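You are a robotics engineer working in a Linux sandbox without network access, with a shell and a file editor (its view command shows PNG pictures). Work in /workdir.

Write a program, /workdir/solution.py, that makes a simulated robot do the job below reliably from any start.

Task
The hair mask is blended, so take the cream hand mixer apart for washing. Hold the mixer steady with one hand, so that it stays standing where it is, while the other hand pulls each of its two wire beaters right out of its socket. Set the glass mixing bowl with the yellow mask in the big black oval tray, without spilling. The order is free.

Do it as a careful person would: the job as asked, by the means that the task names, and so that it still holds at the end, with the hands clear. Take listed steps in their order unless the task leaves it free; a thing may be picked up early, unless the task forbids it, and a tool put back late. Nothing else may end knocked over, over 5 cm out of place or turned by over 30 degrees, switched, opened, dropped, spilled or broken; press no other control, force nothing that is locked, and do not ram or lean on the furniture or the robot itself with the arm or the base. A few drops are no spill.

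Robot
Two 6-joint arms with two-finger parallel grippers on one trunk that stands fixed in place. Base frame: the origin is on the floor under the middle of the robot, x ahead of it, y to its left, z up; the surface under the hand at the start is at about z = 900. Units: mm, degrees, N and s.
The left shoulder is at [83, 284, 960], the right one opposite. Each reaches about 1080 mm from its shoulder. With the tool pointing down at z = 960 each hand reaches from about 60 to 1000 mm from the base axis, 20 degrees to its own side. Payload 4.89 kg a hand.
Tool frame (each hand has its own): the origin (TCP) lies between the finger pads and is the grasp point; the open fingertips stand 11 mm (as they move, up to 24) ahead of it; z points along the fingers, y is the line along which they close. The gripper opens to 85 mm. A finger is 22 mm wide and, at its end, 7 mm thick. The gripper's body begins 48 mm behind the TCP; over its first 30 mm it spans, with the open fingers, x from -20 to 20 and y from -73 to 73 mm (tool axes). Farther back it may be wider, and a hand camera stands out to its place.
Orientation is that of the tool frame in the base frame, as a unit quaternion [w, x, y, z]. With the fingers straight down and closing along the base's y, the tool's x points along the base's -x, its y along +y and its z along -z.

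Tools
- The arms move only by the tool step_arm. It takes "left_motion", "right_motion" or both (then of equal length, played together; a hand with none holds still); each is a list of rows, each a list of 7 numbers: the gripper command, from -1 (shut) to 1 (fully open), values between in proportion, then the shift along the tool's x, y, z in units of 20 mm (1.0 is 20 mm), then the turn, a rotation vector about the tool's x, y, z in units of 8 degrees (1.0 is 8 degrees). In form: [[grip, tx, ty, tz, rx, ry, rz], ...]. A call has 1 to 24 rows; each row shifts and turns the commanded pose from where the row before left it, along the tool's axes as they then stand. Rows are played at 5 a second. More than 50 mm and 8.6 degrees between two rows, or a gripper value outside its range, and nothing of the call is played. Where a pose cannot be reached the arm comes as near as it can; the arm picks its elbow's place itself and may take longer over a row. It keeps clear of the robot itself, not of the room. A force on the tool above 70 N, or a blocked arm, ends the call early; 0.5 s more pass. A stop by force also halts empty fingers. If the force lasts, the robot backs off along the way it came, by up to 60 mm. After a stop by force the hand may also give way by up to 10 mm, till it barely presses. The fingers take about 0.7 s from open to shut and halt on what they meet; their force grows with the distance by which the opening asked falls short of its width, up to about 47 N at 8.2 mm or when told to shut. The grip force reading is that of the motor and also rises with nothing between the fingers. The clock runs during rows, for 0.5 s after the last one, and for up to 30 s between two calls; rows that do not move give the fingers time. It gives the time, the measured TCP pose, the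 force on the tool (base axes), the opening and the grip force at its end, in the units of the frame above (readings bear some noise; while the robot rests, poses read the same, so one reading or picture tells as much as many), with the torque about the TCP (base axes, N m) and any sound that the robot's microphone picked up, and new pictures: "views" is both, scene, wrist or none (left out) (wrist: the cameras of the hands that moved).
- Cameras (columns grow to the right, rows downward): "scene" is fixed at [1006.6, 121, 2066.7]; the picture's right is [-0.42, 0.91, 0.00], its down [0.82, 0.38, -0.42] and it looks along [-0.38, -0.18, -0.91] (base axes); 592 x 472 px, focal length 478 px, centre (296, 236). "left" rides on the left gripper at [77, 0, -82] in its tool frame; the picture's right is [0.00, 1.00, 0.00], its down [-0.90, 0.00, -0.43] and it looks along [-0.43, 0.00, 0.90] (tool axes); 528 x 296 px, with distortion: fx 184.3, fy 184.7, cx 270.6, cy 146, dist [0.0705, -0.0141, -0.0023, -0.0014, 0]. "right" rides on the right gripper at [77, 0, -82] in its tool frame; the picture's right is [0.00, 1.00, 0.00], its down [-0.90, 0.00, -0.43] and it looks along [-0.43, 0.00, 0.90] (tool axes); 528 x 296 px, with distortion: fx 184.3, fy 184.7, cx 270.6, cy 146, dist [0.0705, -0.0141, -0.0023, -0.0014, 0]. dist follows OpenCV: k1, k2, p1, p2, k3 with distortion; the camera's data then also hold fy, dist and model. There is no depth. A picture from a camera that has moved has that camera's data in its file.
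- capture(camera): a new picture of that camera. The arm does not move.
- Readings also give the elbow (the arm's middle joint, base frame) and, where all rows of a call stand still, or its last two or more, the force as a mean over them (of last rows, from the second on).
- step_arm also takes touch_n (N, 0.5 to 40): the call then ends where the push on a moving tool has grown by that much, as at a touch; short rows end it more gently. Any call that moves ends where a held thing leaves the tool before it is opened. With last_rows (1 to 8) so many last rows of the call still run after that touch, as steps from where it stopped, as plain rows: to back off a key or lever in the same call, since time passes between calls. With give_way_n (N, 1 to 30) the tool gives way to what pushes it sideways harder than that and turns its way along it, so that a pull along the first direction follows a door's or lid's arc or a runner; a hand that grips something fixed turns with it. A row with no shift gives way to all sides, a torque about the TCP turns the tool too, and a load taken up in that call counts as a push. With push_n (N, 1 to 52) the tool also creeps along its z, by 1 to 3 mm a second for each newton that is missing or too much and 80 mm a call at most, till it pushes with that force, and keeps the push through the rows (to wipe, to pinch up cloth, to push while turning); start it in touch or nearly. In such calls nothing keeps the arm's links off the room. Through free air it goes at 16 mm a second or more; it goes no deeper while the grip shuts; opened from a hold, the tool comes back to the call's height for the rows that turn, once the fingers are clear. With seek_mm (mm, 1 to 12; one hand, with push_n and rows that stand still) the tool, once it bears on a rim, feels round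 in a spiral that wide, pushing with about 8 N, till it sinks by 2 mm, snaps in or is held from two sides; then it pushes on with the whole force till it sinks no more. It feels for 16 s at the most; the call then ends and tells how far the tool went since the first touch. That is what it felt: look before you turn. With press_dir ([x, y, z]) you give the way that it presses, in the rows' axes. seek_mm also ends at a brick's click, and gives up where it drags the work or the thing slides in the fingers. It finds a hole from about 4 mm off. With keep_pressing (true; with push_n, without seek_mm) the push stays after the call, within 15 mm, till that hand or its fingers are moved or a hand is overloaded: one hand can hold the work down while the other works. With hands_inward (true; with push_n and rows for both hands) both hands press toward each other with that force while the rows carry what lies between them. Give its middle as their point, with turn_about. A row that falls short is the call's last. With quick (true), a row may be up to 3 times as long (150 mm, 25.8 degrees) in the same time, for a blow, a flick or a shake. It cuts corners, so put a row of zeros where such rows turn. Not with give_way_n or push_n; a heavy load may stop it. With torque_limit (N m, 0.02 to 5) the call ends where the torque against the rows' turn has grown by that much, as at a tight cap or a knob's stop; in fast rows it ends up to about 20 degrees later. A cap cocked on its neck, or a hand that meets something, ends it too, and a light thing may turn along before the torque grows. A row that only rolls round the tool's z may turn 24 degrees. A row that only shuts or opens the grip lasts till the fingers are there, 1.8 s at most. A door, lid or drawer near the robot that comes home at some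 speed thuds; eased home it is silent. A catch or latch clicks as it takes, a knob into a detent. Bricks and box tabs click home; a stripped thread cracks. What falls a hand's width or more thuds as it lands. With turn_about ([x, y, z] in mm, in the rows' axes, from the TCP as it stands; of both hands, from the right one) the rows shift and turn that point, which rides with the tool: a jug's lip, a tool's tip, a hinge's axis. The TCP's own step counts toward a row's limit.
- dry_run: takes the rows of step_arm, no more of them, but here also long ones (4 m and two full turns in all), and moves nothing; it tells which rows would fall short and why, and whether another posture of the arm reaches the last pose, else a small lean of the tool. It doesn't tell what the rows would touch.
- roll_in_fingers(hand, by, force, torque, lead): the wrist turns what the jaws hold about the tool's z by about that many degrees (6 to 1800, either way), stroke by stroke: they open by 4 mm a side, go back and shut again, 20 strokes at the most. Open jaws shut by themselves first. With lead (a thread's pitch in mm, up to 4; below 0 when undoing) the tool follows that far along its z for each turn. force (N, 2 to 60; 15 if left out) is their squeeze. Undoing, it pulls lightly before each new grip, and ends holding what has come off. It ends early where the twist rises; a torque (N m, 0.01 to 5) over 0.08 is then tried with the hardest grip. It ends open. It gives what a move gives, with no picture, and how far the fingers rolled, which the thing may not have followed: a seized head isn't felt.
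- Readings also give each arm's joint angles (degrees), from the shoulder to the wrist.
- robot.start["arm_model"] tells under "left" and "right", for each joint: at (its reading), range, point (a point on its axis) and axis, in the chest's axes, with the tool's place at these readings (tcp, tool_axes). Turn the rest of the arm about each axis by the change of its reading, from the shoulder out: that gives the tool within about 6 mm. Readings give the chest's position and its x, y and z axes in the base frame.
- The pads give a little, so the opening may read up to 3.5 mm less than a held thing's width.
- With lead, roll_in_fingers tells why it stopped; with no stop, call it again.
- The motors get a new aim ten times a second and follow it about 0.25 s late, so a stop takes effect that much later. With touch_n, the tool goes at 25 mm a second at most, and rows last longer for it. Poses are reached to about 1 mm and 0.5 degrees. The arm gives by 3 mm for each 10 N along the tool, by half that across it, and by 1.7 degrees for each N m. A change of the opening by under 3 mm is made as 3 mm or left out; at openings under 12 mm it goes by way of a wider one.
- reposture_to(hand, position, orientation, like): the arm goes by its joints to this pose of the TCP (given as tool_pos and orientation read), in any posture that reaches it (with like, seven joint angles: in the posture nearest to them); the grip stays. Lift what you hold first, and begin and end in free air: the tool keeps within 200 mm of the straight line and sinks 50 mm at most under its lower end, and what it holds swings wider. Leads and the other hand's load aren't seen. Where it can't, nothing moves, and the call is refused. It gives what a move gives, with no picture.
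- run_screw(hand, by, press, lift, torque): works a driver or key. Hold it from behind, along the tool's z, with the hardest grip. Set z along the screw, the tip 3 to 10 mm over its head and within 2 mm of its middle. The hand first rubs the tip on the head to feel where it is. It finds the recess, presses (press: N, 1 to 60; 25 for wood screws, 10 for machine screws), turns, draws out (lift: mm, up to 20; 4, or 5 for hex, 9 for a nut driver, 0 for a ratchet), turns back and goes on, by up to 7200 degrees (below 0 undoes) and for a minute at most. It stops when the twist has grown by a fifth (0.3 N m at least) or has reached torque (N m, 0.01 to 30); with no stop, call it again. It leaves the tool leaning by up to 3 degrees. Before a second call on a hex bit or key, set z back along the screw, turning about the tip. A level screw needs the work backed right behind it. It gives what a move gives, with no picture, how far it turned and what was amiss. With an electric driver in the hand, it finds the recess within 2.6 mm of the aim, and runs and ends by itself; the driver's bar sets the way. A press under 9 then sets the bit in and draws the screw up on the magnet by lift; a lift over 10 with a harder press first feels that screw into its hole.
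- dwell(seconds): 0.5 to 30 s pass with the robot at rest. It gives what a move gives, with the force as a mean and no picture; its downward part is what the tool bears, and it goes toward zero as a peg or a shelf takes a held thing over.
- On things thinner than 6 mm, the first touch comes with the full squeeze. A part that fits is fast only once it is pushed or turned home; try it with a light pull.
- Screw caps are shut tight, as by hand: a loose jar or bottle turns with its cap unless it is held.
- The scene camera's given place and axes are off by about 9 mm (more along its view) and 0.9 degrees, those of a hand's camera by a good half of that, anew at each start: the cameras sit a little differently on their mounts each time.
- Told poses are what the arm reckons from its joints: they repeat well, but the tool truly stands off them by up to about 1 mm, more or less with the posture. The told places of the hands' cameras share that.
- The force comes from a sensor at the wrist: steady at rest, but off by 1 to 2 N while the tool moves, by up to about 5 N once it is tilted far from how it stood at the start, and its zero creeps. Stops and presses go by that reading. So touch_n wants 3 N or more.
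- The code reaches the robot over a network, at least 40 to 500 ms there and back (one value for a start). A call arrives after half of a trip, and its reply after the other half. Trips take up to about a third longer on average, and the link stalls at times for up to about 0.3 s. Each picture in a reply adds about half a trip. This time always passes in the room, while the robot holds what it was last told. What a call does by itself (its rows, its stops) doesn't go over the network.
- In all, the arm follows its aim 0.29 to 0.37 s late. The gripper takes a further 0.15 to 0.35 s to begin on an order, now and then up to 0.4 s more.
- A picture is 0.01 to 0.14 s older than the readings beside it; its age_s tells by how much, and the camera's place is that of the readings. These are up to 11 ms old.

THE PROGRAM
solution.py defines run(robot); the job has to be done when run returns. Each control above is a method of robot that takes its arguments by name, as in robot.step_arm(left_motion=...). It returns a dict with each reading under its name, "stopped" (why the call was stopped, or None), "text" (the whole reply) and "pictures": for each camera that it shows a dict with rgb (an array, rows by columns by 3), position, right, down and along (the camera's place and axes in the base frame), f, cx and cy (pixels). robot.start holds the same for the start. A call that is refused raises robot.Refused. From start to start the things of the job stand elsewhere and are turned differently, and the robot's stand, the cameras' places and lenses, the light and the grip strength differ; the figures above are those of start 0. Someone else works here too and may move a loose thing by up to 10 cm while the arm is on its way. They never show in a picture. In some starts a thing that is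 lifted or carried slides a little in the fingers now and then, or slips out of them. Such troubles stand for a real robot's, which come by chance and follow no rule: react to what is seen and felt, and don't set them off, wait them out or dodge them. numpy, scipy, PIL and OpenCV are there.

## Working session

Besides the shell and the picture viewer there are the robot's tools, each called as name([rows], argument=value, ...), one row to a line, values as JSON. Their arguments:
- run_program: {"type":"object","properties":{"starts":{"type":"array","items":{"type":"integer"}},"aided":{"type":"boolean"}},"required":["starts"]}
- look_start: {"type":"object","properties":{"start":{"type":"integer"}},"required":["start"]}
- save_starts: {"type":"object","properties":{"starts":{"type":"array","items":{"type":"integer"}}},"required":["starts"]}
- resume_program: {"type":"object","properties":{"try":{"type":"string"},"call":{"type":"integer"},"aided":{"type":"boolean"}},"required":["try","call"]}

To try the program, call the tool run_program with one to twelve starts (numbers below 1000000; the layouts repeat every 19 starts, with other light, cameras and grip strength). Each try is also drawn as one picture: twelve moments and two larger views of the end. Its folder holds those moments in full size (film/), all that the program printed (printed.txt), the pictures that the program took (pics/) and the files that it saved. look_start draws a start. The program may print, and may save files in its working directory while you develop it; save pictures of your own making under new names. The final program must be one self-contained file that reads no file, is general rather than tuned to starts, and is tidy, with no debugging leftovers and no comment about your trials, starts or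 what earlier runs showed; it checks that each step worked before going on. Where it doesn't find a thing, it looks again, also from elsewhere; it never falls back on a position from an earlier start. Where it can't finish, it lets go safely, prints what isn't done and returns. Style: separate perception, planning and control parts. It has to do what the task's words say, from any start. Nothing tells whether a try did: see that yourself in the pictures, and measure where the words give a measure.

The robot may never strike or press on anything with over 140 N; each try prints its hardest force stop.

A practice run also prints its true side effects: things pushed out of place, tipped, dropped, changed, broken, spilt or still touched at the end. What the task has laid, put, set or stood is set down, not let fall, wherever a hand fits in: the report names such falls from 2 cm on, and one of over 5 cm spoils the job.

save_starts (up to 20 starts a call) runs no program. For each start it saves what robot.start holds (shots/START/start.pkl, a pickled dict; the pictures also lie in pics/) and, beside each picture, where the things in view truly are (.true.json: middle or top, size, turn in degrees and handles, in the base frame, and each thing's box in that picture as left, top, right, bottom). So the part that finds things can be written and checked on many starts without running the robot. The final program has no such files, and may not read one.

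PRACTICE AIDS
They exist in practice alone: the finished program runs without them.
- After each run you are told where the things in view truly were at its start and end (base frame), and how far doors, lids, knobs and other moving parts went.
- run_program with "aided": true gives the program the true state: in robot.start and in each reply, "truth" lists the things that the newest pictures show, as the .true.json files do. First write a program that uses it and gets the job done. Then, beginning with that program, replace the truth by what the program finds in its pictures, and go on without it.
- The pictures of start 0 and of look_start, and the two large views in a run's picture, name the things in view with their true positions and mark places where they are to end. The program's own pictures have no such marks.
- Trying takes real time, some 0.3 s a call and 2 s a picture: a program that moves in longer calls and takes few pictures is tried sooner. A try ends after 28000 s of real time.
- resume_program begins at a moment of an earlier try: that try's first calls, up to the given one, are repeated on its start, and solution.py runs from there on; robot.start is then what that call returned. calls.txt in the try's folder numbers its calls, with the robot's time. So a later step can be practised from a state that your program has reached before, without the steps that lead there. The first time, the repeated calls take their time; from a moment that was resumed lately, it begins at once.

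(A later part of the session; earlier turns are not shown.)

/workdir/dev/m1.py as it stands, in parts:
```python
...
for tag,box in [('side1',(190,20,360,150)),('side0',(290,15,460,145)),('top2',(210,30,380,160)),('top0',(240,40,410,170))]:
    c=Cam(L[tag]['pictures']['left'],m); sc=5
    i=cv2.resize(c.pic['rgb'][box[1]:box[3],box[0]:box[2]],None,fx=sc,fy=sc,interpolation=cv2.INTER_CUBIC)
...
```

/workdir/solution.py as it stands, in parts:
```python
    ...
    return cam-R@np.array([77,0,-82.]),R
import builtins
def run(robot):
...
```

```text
carry right t 92.2 p [730.3, -402.7, 1027.0] F [-1.6, 0.8, -3.6] M [-0.24, 0.16, -0.05] w 3.7 gf 44.4 stop None
      MOVED carry glass mixing bowl [442.0, -82.0, 997.0] -> [808.0, -378.0, 996.0] 1
carry right t 93.6 p [732.4, -401.0, 988.4] F [-0.7, 0.8, -2.8] M [-0.24, 0.31, -0.04] w 3.7 gf 44.2 stop None
      MOVED carry glass mixing bowl [808.0, -378.0, 996.0] -> [810.0, -375.0, 957.0] 1
touch right t 96.1 p [732.1, -401.8, 972.7] F [0.0, 0.7, -0.7] M [-0.19, 0.17, -0.05] w 3.7 gf 44.3 stop stopped in row 8 (right hand): the force on the tool changed by as much as was asked; the commanded pose now lies on the row's line, as far along as the tool got
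      MOVED touch glass mixing bowl [810.0, -375.0, 957.0] -> [810.0, -377.0, 943.0] 2
open right t 97.6 p [732.2, -401.8, 972.8] F [-0.8, 0.8, 0.8] M [-0.11, -0.09, -0.05] w 35.9 gf 0.1 stop None
away right t 99.1 p [690.1, -417.3, 1083.7] F [-0.7, 1.7, 1.0] M [-0.24, -0.07, -0.1] w 35.9 gf 0.0 stop None

start 6: the program ran to its end; ended at 91 s after 46 calls; force stops 0; side effects: none; picture: runs/004_start6/film.png
truly, at the start (base frame, mm): hand mixer middle [554.0, 167.0, 988.0], turned -88.0 degrees; left mixer spindle middle [524.0, 217.0, 1051.0], turned to -0.0 degrees (shut 0.0, open 360.0); right mixer spindle middle [567.0, 217.0, 1051.0], turned to 0.0 degrees (shut 0.0, open 360.0); glass mixing bowl middle [622.0, 348.0, 937.0], turned 92.0 degrees; black tray top [758.0, -324.0, 904.0], turned -28.0 degrees; left beater middle [524.0, 292.0, 1051.0], turned 90.0 degrees; right beater middle [567.0, 292.0, 1051.0], turned 90.0 degrees; green lid of the storage pot middle [555.0, 535.0, 962.0], turned -84.0 degrees; mixer eject button middle [545.0, 103.0, 1044.0], slid to -0.0 (shut 0.0, open 7.0); white storage pot middle [555.0, 535.0, 933.0], turned -84.0 degrees; brown lid of the conditioner jar middle [790.0, 423.0, 987.0], turned 120.0 degrees; spoon middle [585.0, 705.0, 909.0], turned -82.0 degrees; comb middle [310.0, -310.0, 902.0], turned -95.0 degrees; jar of deep conditioner middle [790.0, 423.0, 945.0], turned 120.0 degrees; silicone spatula middle [518.0, 810.0, 906.0], turned -87.0 degrees
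truly, at the end (base frame, mm): hand mixer middle [554.0, 169.0, 988.0], turned -90.0 degrees; glass mixing bowl middle [760.0, -325.0, 941.0], turned 91.0 degrees; black tray top [758.0, -324.0, 904.0], turned -28.0 degrees; black oval tray middle [758.0, -324.0, 920.0], turned -28.0 degrees; green lid of the storage pot middle [555.0, 535.0, 962.0], turned -84.0 degrees; right beater middle [396.0, 566.0, 912.0], turned -162.0 degrees; left beater middle [330.0, 566.0, 912.0], turned -18.0 degrees; white storage pot middle [555.0, 535.0, 933.0], turned -84.0 degrees; comb middle [310.0, -310.0, 902.0], turned -95.0 degrees; spoon middle [585.0, 705.0, 909.0], turned -82.0 degrees; silicone spatula middle [518.0, 810.0, 906.0], turned -87.0 degrees; lid of the small black canister middle [1008.0, -145.0, 1076.0], turned -98.0 degrees; small black canister middle [1008.0, -145.0, 980.0], turned -98.0 degrees
truly, parts that move: left mixer spindle turns from 0 (shut) to 360 (open) degrees: -0 at the start, -0.1 to -0 on the way, -0.1 at the end; right mixer spindle turns from 0 (shut) to 360 (open) degrees: 0 at the start, 0 to 0.1 on the way, 0.1 at the end; mixer eject button slides from 0 (shut) to 7 (open) mm: -0 at the start, -0 to -0 on the way, -0 at the end; mixer speed slider slides from 0 (shut) to 24 (open) mm: -0 at the start, -0 to -0 on the way, -0 at the end
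wl right t 66.7 p [524.0, 312.6, 1027.0] F [-1.0, 0.3, 1.3] M [-0.07, -0.02, -0.02] w 36.3 gf 0.1 stop None
at bowl right t 68.5 p [545.7, 320.0, 970.8] F [-0.8, 0.6, 1.3] M [-0.11, 0.0, -0.03] w 36.3 gf 0.0 stop None
      MOVED at bowl lid [945.0, 520.0, 974.0] -> [905.0, 565.0, 974.0] 0
      MOVED at bowl lid [905.0, 565.0, 974.0] -> [945.0, 520.0, 974.0] 0
grip right t 70.1 p [545.5, 320.0, 970.3] F [-1.7, 1.9, 1.0] M [-0.27, 0.14, -0.04] w 3.5 gf 46.2 stop None
      MOVED grip lid [945.0, 520.0, 974.0] -> [905.0, 565.0, 974.0] 0
      MOVED grip lid [905.0, 565.0, 974.0] -> [945.0, 520.0, 974.0] 0
lift right t 71.7 p [546.3, 319.6, 991.8] F [-1.1, 1.3, -3.1] M [-0.32, 0.3, -0.09] w 3.5 gf 45.6 stop None
      MOVED lift glass mixing bowl [622.0, 346.0, 938.0] -> [623.0, 346.0, 960.0] 1
      MOVED lift lid [945.0, 520.0, 974.0] -> [905.0, 565.0, 974.0] 0
      MOVED lift lid [905.0, 565.0, 974.0] -> [945.0, 520.0, 974.0] 0
carry right t 74.5 p [317.4, 320.8, 989.5] F [-1.5, 1.0, -3.5] M [-0.25, 0.24, -0.07] w 3.5 gf 46.2 stop None
      MOVED carry glass mixing bowl [623.0, 346.0, 960.0] -> [394.0, 347.0, 958.0] 2
carry right t 78.4 p [312.0, -57.8, 991.1] F [-1.4, 0.6, -2.9] M [-0.23, 0.29, -0.05] w 3.5 gf 45.6 stop None
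      MOVED carry glass mixing bowl [394.0, 347.0, 958.0] -> [389.0, -32.0, 959.0] 1
carry right t 79.8 p [314.4, -57.7, 1028.4] F [-1.3, 1.2, -3.6] M [-0.28, 0.24, -0.09] w 3.5 gf 46.4 stop None
      MOVED carry glass mixing bowl [389.0, -32.0, 959.0] -> [392.0, -32.0, 997.0] 1
carry right t 84.4 p [680.8, -351.8, 1026.7] F [-0.6, 1.3, -3.2] M [-0.32, 0.38, -0.08] w 3.5 gf 45.7 stop None
      MOVED carry glass mixing bowl [392.0, -32.0, 997.0] -> [758.0, -326.0, 995.0] 1
carry right t 85.6 p [682.4, -351.5, 988.1] F [-0.4, 1.2, -2.7] M [-0.31, 0.41, -0.05] w 3.5 gf 45.8 stop None
      MOVED carry glass mixing bowl [758.0, -326.0, 995.0] -> [759.0, -326.0, 956.0] 2
touch right t 87.8 p [682.0, -351.9, 973.7] F [-1.0, 0.3, -0.6] M [-0.16, 0.24, 0.0] w 3.5 gf 45.9 stop stopped in row 8 (right hand): the force on the tool changed by as much as was asked; the commanded pose now lies on the row's line, as far along as the tool got
      MOVED touch glass mixing bowl [759.0, -326.0, 956.0] -> [759.0, -326.0, 942.0] 2
open right t 89.4 p [682.0, -351.9, 973.8] F [-1.2, 0.3, 0.9] M [-0.06, -0.06, -0.04] w 36.1 gf 0.0 stop None
away right t 90.7 p [638.5, -366.9, 1085.1] F [-1.1, 1.8, 0.9] M [-0.24, -0.05, -0.11] w 36.1 gf 0.0 stop None

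start 7: the program ran to its end; ended at 91 s after 46 calls; force stops 0; side effects: none; picture: runs/004_start7/film.png
truly, at the start (base frame, mm): hand mixer middle [554.0, 167.0, 988.0], turned -88.0 degrees; left mixer spindle middle [524.0, 217.0, 1051.0], turned to -0.0 degrees (shut 0.0, open 360.0); right mixer spindle middle [567.0, 217.0, 1051.0], turned to 0.0 degrees (shut 0.0, open 360.0); glass mixing bowl middle [623.0, 351.0, 937.0], turned -87.0 degrees; black tray top [758.0, -324.0, 904.0], turned -28.0 degrees; mixer eject button middle [545.0, 103.0, 1044.0], slid to -0.0 (shut 0.0, open 7.0); mixer speed slider middle [542.0, 101.0, 1001.0], slid to -0.0 (shut 0.0, open 24.0); left beater middle [524.0, 292.0, 1051.0], turned 90.0 degrees; right beater middle [567.0, 292.0, 1051.0], turned 90.0 degrees; green lid of the storage pot middle [555.0, 535.0, 962.0], turned -84.0 degrees; white storage pot middle [555.0, 535.0, 933.0], turned -84.0 degrees; comb middle [310.0, -310.0, 902.0], turned -95.0 degrees; brown lid of the conditioner jar middle [790.0, 423.0, 987.0], turned 120.0 degrees; mixer cord middle [822.0, 33.0, 933.0]
truly, at the end (base frame, mm): hand mixer middle [554.0, 167.0, 988.0], turned -89.0 degrees; glass mixing bowl middle [759.0, -324.0, 941.0], turned -89.0 degrees; black tray top [758.0, -324.0, 904.0], turned -28.0 degrees; black oval tray middle [758.0, -324.0, 920.0], turned -28.0 degrees; green lid of the storage pot middle [555.0, 535.0, 962.0], turned -84.0 degrees; right beater middle [394.0, 566.0, 912.0], turned -161.0 degrees; left beater middle [328.0, 565.0, 912.0], turned -14.0 degrees; white storage pot middle [555.0, 535.0, 933.0], turned -84.0 degrees; comb middle [310.0, -310.0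, 902.0], turned -95.0 degrees; spoon middle [585.0, 705.0, 909.0], turned -82.0 degrees; silicone spatula middle [518.0, 810.0, 906.0], turned -87.0 degrees; lid of the small black canister middle [1008.0, -146.0, 1076.0], turned -98.0 degrees; small black canister middle [1008.0, -146.0, 980.0], turned -98.0 degrees
truly, parts that move: left mixer spindle turns from 0 (shut) to 360 (open) degrees: -0 at the start, -0 to -0 on the way, -0 at the end; right mixer spindle turns from 0 (shut) to 360 (open) degrees: 0 at the start, 0 to 0 on the way, 0 at the end; mixer eject button slides from 0 (shut) to 7 (open) mm: -0 at the start, -0 to -0 on the way, -0 at the end; mixer speed slider slides from 0 (shut) to 24 (open) mm: -0 at the start, -0 to -0 on the way, -0 at the end

 right t 58.1 p [545.7, 138.2, 1055.1] F [0.5, 0.3, -0.5] M [-0.03, 0.07, 0.02] w 50.3 gf 0.0 stop None
off handle right t 59.4 p [545.4, 138.0, 1155.3] F [0.3, -0.4, -0.1] M [0.05, 0.03, 0.01] w 50.3 gf 0.1 stop None
over bowl right t 64.4 p [486.6, 300.8, 1128.4] F [0.5, -0.4, 0.1] M [0.06, 0.05, 0.05] w 50.3 gf 0.1 stop None
 right t 65.8 p [486.8, 301.2, 1128.0] F [0.5, -0.4, 0.0] M [0.07, 0.06, 0.06] w 36.3 gf 0.0 stop None
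near bowl right t 67.1 p [525.6, 315.8, 1027.5] F [-0.2, 0.3, -0.1] M [-0.03, -0.03, 0.01] w 36.3 gf 0.2 stop None
at bowl right t 68.8 p [547.0, 322.7, 970.4] F [0.0, -0.5, 0.4] M [0.07, 0.01, 0.06] w 36.3 gf 0.1 stop None
grip right t 70.6 p [546.8, 322.7, 970.0] F [0.1, 0.2, 0.3] M [-0.04, 0.24, 0.07] w 3.3 gf 46.6 stop None
lift right t 72.1 p [546.5, 322.5, 990.4] F [0.5, -0.5, -5.0] M [-0.02, 0.33, 0.03] w 3.3 gf 46.3 stop None
      MOVED lift glass mixing bowl [624.0, 348.0, 938.0] -> [623.0, 348.0, 960.0] 2
carry right t 74.9 p [316.8, 323.4, 991.5] F [0.7, -0.2, -4.1] M [-0.07, 0.43, 0.06] w 3.3 gf 46.5 stop None
      MOVED carry glass mixing bowl [623.0, 348.0, 960.0] -> [394.0, 349.0, 961.0] 2
carry right t 78.9 p [315.4, -57.4, 990.1] F [0.4, 0.2, -4.3] M [-0.15, 0.38, 0.02] w 3.3 gf 46.6 stop None
      MOVED carry glass mixing bowl [394.0, 349.0, 961.0] -> [392.0, -31.0, 958.0] 1
carry right t 80.2 p [314.6, -58.0, 1028.6] F [0.8, -0.1, -4.2] M [-0.08, 0.41, 0.06] w 3.3 gf 46.4 stop None
      MOVED carry glass mixing bowl [392.0, -31.0, 958.0] -> [391.0, -32.0, 997.0] 2
carry right t 84.8 p [681.8, -351.1, 1027.6] F [0.3, 0.5, -4.1] M [-0.15, 0.38, 0.03] w 3.3 gf 46.6 stop None
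      MOVED carry glass mixing bowl [391.0, -32.0, 997.0] -> [758.0, -325.0, 996.0] 2
carry right t 85.9 p [682.0, -351.7, 988.0] F [0.1, -0.3, -3.7] M [-0.07, 0.38, 0.05] w 3.3 gf 46.7 stop None
      MOVED carry glass mixing bowl [758.0, -325.0, 996.0] -> [759.0, -325.0, 957.0] 2
touch right t 88.2 p [682.2, -351.6, 973.3] F [0.5, -0.6, -2.4] M [-0.09, 0.21, 0.01] w 3.3 gf 46.6 stop stopped in row 8 (right hand): the force on the tool changed by as much as was asked; the commanded pose now lies on the row's line, as far along as the tool got
      MOVED touch glass mixing bowl [759.0, -325.0, 957.0] -> [759.0, -326.0, 943.0] 2
open right t 89.7 p [682.3, -351.6, 973.4] F [0.3, 0.0, 0.1] M [0.02, 0.03, 0.04] w 35.9 gf 0.1 stop None
away right t 91.0 p [639.0, -367.5, 1083.9] F [0.6, -0.3, -0.4] M [0.06, 0.05, 0.04] w 35.9 gf 0.1 stop None

start 8: the program ran to its end; ended at 90 s after 46 calls; force stops 0; side effects: none; picture: runs/004_start8/film.png
truly, at the start (base frame, mm): hand mixer middle [554.0, 167.0, 988.0], turned -88.0 degrees; left mixer spindle middle [524.0, 217.0, 1051.0], turned to -0.0 degrees (shut 0.0, open 360.0); right mixer spindle middle [567.0, 217.0, 1051.0], turned to 0.0 degrees (shut 0.0, open 360.0); glass mixing bowl middle [629.0, 342.0, 937.0], turned -94.0 degrees; black tray top [758.0, -324.0, 904.0], turned -28.0 degrees; mixer eject button middle [545.0, 103.0, 1044.0], slid to -0.0 (shut 0.0, open 7.0); left beater middle [524.0, 292.0, 1051.0], turned 90.0 degrees; right beater middle [567.0, 292.0, 1051.0], turned 90.0 degrees; mixer speed slider middle [542.0, 101.0, 1001.0], slid to -0.0 (shut 0.0, open 24.0); green lid of the storage pot middle [555.0, 535.0, 962.0], turned -84.0 degrees; white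 storage pot middle [555.0, 535.0, 933.0], turned -84.0 degrees; comb middle [310.0, -310.0, 902.0], turned -95.0 degrees; brown lid of the conditioner jar middle [790.0, 423.0, 987.0], turned 120.0 degrees; spoon middle [585.0, 705.0, 909.0], turned -82.0 degrees; jar of deep conditioner middle [790.0, 423.0, 945.0], turned 120.0 degrees; mixer cord middle [822.0, 33.0, 933.0]
truly, at the end (base frame, mm): hand mixer middle [554.0, 168.0, 988.0], turned -89.0 degrees; glass mixing bowl middle [759.0, -321.0, 941.0], turned -91.0 degrees; black tray top [758.0, -324.0, 904.0], turned -28.0 degrees; black oval tray middle [758.0, -324.0, 920.0], turned -28.0 degrees; green lid of the storage pot middle [555.0, 535.0, 962.0], turned -84.0 degrees; right beater middle [395.0, 565.0, 912.0], turned -162.0 degrees; left beater middle [326.0, 567.0, 912.0], turned -12.0 degrees; white storage pot middle [555.0, 535.0, 933.0], turned -84.0 degrees; comb middle [310.0, -310.0, 902.0], turned -95.0 degrees; spoon middle [585.0, 705.0, 909.0], turned -82.0 degrees; silicone spatula middle [518.0, 810.0, 906.0], turned -87.0 degrees; lid of the small black canister middle [1008.0, -146.0, 1076.0], turned -98.0 degrees; small black canister middle [1008.0, -146.0, 980.0], turned -98.0 degrees
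truly, parts that move: left mixer spindle turns from 0 (shut) to 360 (open) degrees: -0 at the start, -0.2 to -0 on the way, -0.2 at the end; right mixer spindle turns from 0 (shut) to 360 (open) degrees: 0 at the start, 0 to 0.2 on the way, 0.2 at the end; mixer eject button slides from 0 (shut) to 7 (open) mm: -0 at the start, -0 to -0 on the way, -0 at the end; mixer speed slider slides from 0 (shut) to 24 (open) mm: -0 at the start, -0 to -0 on the way, -0 at the end
 t 56.7 p [544.9, 138.0, 1055.4] F [0.6, 0.6, -0.3] M [-0.08, 0.1, 0.01] w 50.5 gf 0.0 stop None
off handle right t 58.0 p [545.3, 137.3, 1154.4] F [0.0, 0.5, -0.3] M [-0.07, 0.01, -0.01] w 50.5 gf 0.0 stop None
over bowl right t 62.9 p [492.9, 293.2, 1129.4] F [1.0, 0.5, -0.9] M [-0.02, 0.06, 0.02] w 50.5 gf 0.0 stop None
 right t 64.2 p [493.2, 292.7, 1130.1] F [1.0, 0.6, -1.0] M [-0.04, 0.07, -0.02] w 36.3 gf 0.0 stop None
near bowl right t 65.5 p [531.8, 306.3, 1026.1] F [0.9, 0.6, -0.5] M [-0.05, 0.06, 0.01] w 36.3 gf 0.1 stop None
at bowl right t 67.0 p [553.1, 315.1, 970.8] F [0.5, 0.8, -0.9] M [-0.1, 0.01, -0.01] w 36.3 gf 0.0 stop None
grip right t 69.4 p [553.0, 314.6, 970.4] F [0.9, 0.7, -0.6] M [-0.21, 0.41, -0.02] w 3.7 gf 42.2 stop None
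lift right t 70.8 p [552.9, 314.1, 991.9] F [1.1, 1.0, -5.5] M [-0.24, 0.42, -0.06] w 3.7 gf 42.6 stop None
      MOVED lift glass mixing bowl [628.0, 345.0, 938.0] -> [629.0, 345.0, 961.0] 2
carry right t 73.7 p [315.8, 313.8, 990.7] F [1.2, 1.0, -5.4] M [-0.23, 0.44, -0.03] w 3.7 gf 42.2 stop None
      MOVED carry glass mixing bowl [629.0, 345.0, 961.0] -> [391.0, 345.0, 959.0] 1
carry right t 77.4 p [313.3, -56.9, 990.7] F [1.2, 0.9, -4.9] M [-0.23, 0.45, -0.02] w 3.7 gf 42.5 stop None
      MOVED carry glass mixing bowl [391.0, 345.0, 959.0] -> [389.0, -26.0, 959.0] 1
carry right t 79.4 p [315.1, -57.9, 1027.6] F [0.4, 1.1, -5.1] M [-0.26, 0.33, -0.05] w 3.7 gf 42.6 stop None
      MOVED carry glass mixing bowl [389.0, -26.0, 959.0] -> [391.0, -28.0, 996.0] 1
carry right t 83.9 p [682.8, -350.0, 1028.9] F [1.0, 0.8, -4.8] M [-0.22, 0.43, -0.03] w 3.7 gf 41.9 stop None
      MOVED carry glass mixing bowl [391.0, -28.0, 996.0] -> [759.0, -319.0, 997.0] 2
carry right t 85.0 p [682.0, -351.6, 988.3] F [1.0, 0.9, -4.9] M [-0.22, 0.44, -0.02] w 3.7 gf 42.4 stop None
      MOVED carry glass mixing bowl [759.0, -319.0, 997.0] -> [758.0, -322.0, 956.0] 1
touch right t 87.1 p [682.4, -351.8, 973.6] F [0.5, 0.2, -3.2] M [-0.15, 0.33, 0.0] w 3.7 gf 42.2 stop stopped in row 7 (right hand): the force on the tool changed by as much as was asked; the commanded pose now lies on the row's line, as far along as the tool got
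      MOVED touch glass mixing bowl [758.0, -322.0, 956.0] -> [758.0, -321.0, 942.0] 1
open right t 88.5 p [682.4, -351.8, 973.7] F [0.9, 1.0, -0.7] M [-0.12, 0.06, -0.01] w 36.0 gf 0.0 stop None
away right t 89.8 p [639.4, -367.1, 1085.5] F [1.3, 0.8, -1.1] M [-0.08, 0.1, -0.03] w 36.0 gf 0.0 stop None
```

```bash
cd /workdir; cat > dev/show.py <<'EOF'
import sys,pickle,cv2,numpy as np
# show.py out scale cols run:tag[#k]:cam ...
out=sys.argv[1]; sc=float(sys.argv[2]); cols=int(sys.argv[3]); ims=[]; C={}
for a in sys.argv[4:]:
    run,tag,cam=a.split(':'); k=0
    if '#' in tag: tag,k=tag.split('#'); k=int(k)
    if run not in C: C[run]=pickle.load(open(f'/workdir/runs/{run}/log.pkl','rb'))
    L=[l for t,l in C[run] if t==tag.replace('_',' ') and cam in l.get('pictures',{})][k]
    i=cv2.resize(L['pictures'][cam]['rgb'][...,::-1].copy(),None,fx=sc,fy=sc,interpolation=cv2.INTER_CUBIC)
    cv2.putText(i,a,(3,12),0,.42,(255,255,0),1); ims.append(i)
H=max(i.shape[0] for i in ims); W=max(i.shape[1] for i in ims)
ims=[np.pad(i,((0,H-i.shape[0]),(0,W-i.shape[1]),(0,0))) for i in ims]
while len(ims)%cols: ims.append(np.zeros((H,W,3),np.uint8))
cv2.imwrite(out,np.vstack([np.hstack(ims[k:k+cols]) for k in range(0,len(ims),cols)]))
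EOF
R=004_start3; python3 dev/show.py tmp/a.png 1.15 3 $R:right_aside:right $R:survey:left $R:survey2:left $R:over_handle:right $R:over_shaft:left $R:grip:left $R:out:left $R:up#1:left $R:over_bowl:right $R:near_bowl:right $R:lift:right $R:carry#1:right; grep -h "pull\|grip left\|hold" runs/004_start*/printed.txt | grep -v MOVED | awk '{print $1,$2,$9,$10,$11,$12,$17,$18,$19,$20}' | grep -v grip | paste - - - | cut -c1-200
```

```text
hold right F [0.5, -0.7, 0.7] w 21.7 gf 40.0	pull left F [-0.3, -19.3, -0.1] w 5.2 gf 36.4	pull left F [-3.7, -18.6, 0.0] w 5.2 gf 36.9
hold right F [-1.7, -1.7, 0.0] w 21.6 gf 37.8	pull left F [0.0, -17.1, -0.2] w 5.2 gf 35.1	pull left F [-2.3, -22.3, -0.7] w 5.2 gf 35.1
hold right F [-1.3, -1.9, 1.4] w 21.6 gf 50.0	pull left F [-0.4, -19.9, 0.3] w 5.2 gf 46.5	pull left F [-1.3, -16.0, 0.4] w 5.2 gf 46.6
hold right F [0.4, 0.5, -0.2] w 21.6 gf 40.7	pull left F [0.8, -17.4, 0.4] w 5.1 gf 37.6	pull left F [-1.7, -18.3, 0.5] w 5.1 gf 38.3
hold right F [-1.2, -0.4, 0.7] w 21.5 gf 48.0	pull left F [0.9, -18.9, 0.3] w 5.2 gf 44.6	pull left F [-1.4, -21.2, 0.6] w 5.2 gf 45.0
hold right F [0.6, -0.2, 0.8] w 21.6 gf 49.6	pull left F [0.4, -18.6, 0.7] w 5.3 gf 46.2	pull left F [-2.8, -18.5, 0.3] w 5.3 gf 46.8
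hold right F [-1.0, -1.3, 1.3] w 21.5 gf 50.5	pull left F [1.0, -14.7, 0.0] w 5.2 gf 47.2	pull left F [-1.4, -18.4, -0.8] w 5.2 gf 47.2
hold right F [0.5, 0.0, 0.2] w 21.7 gf 45.5	pull left F [0.8, -16.4, -0.5] w 5.3 gf 42.3	pull left F [-2.0, -20.5, 0.0] w 5.3 gf 42.3
```

View /workdir/tmp/a.png

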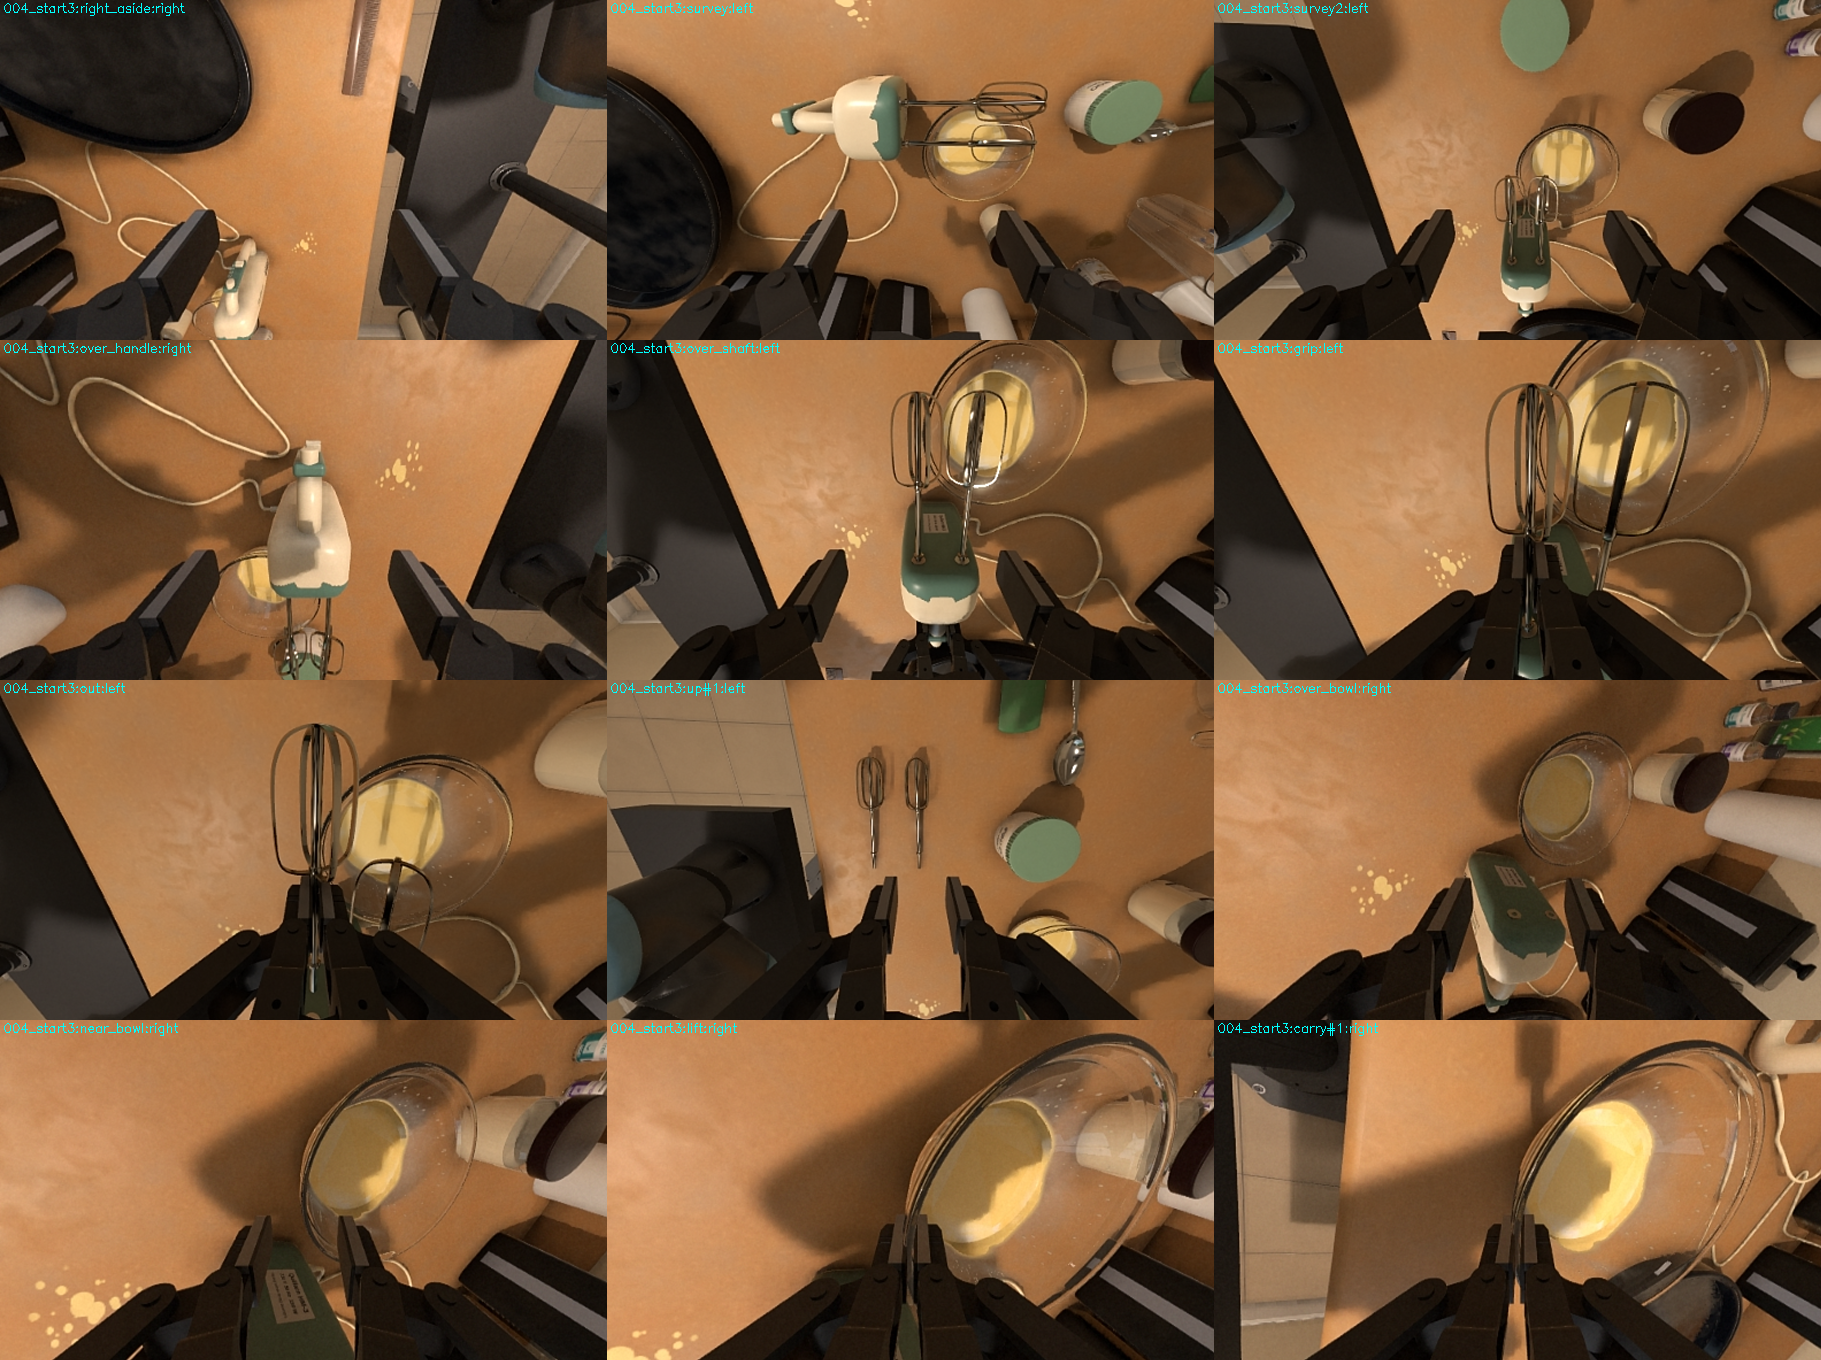

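```bash
cd /workdir; sed -i 's/^import builtins$/import builtins\n_f=open("dbg.txt","w")\ndef print(*a): builtins.print(*a,file=_f,flush=True)/' solution.py; cp solution.py dev/aided1.py
```

```text
(no output)
```

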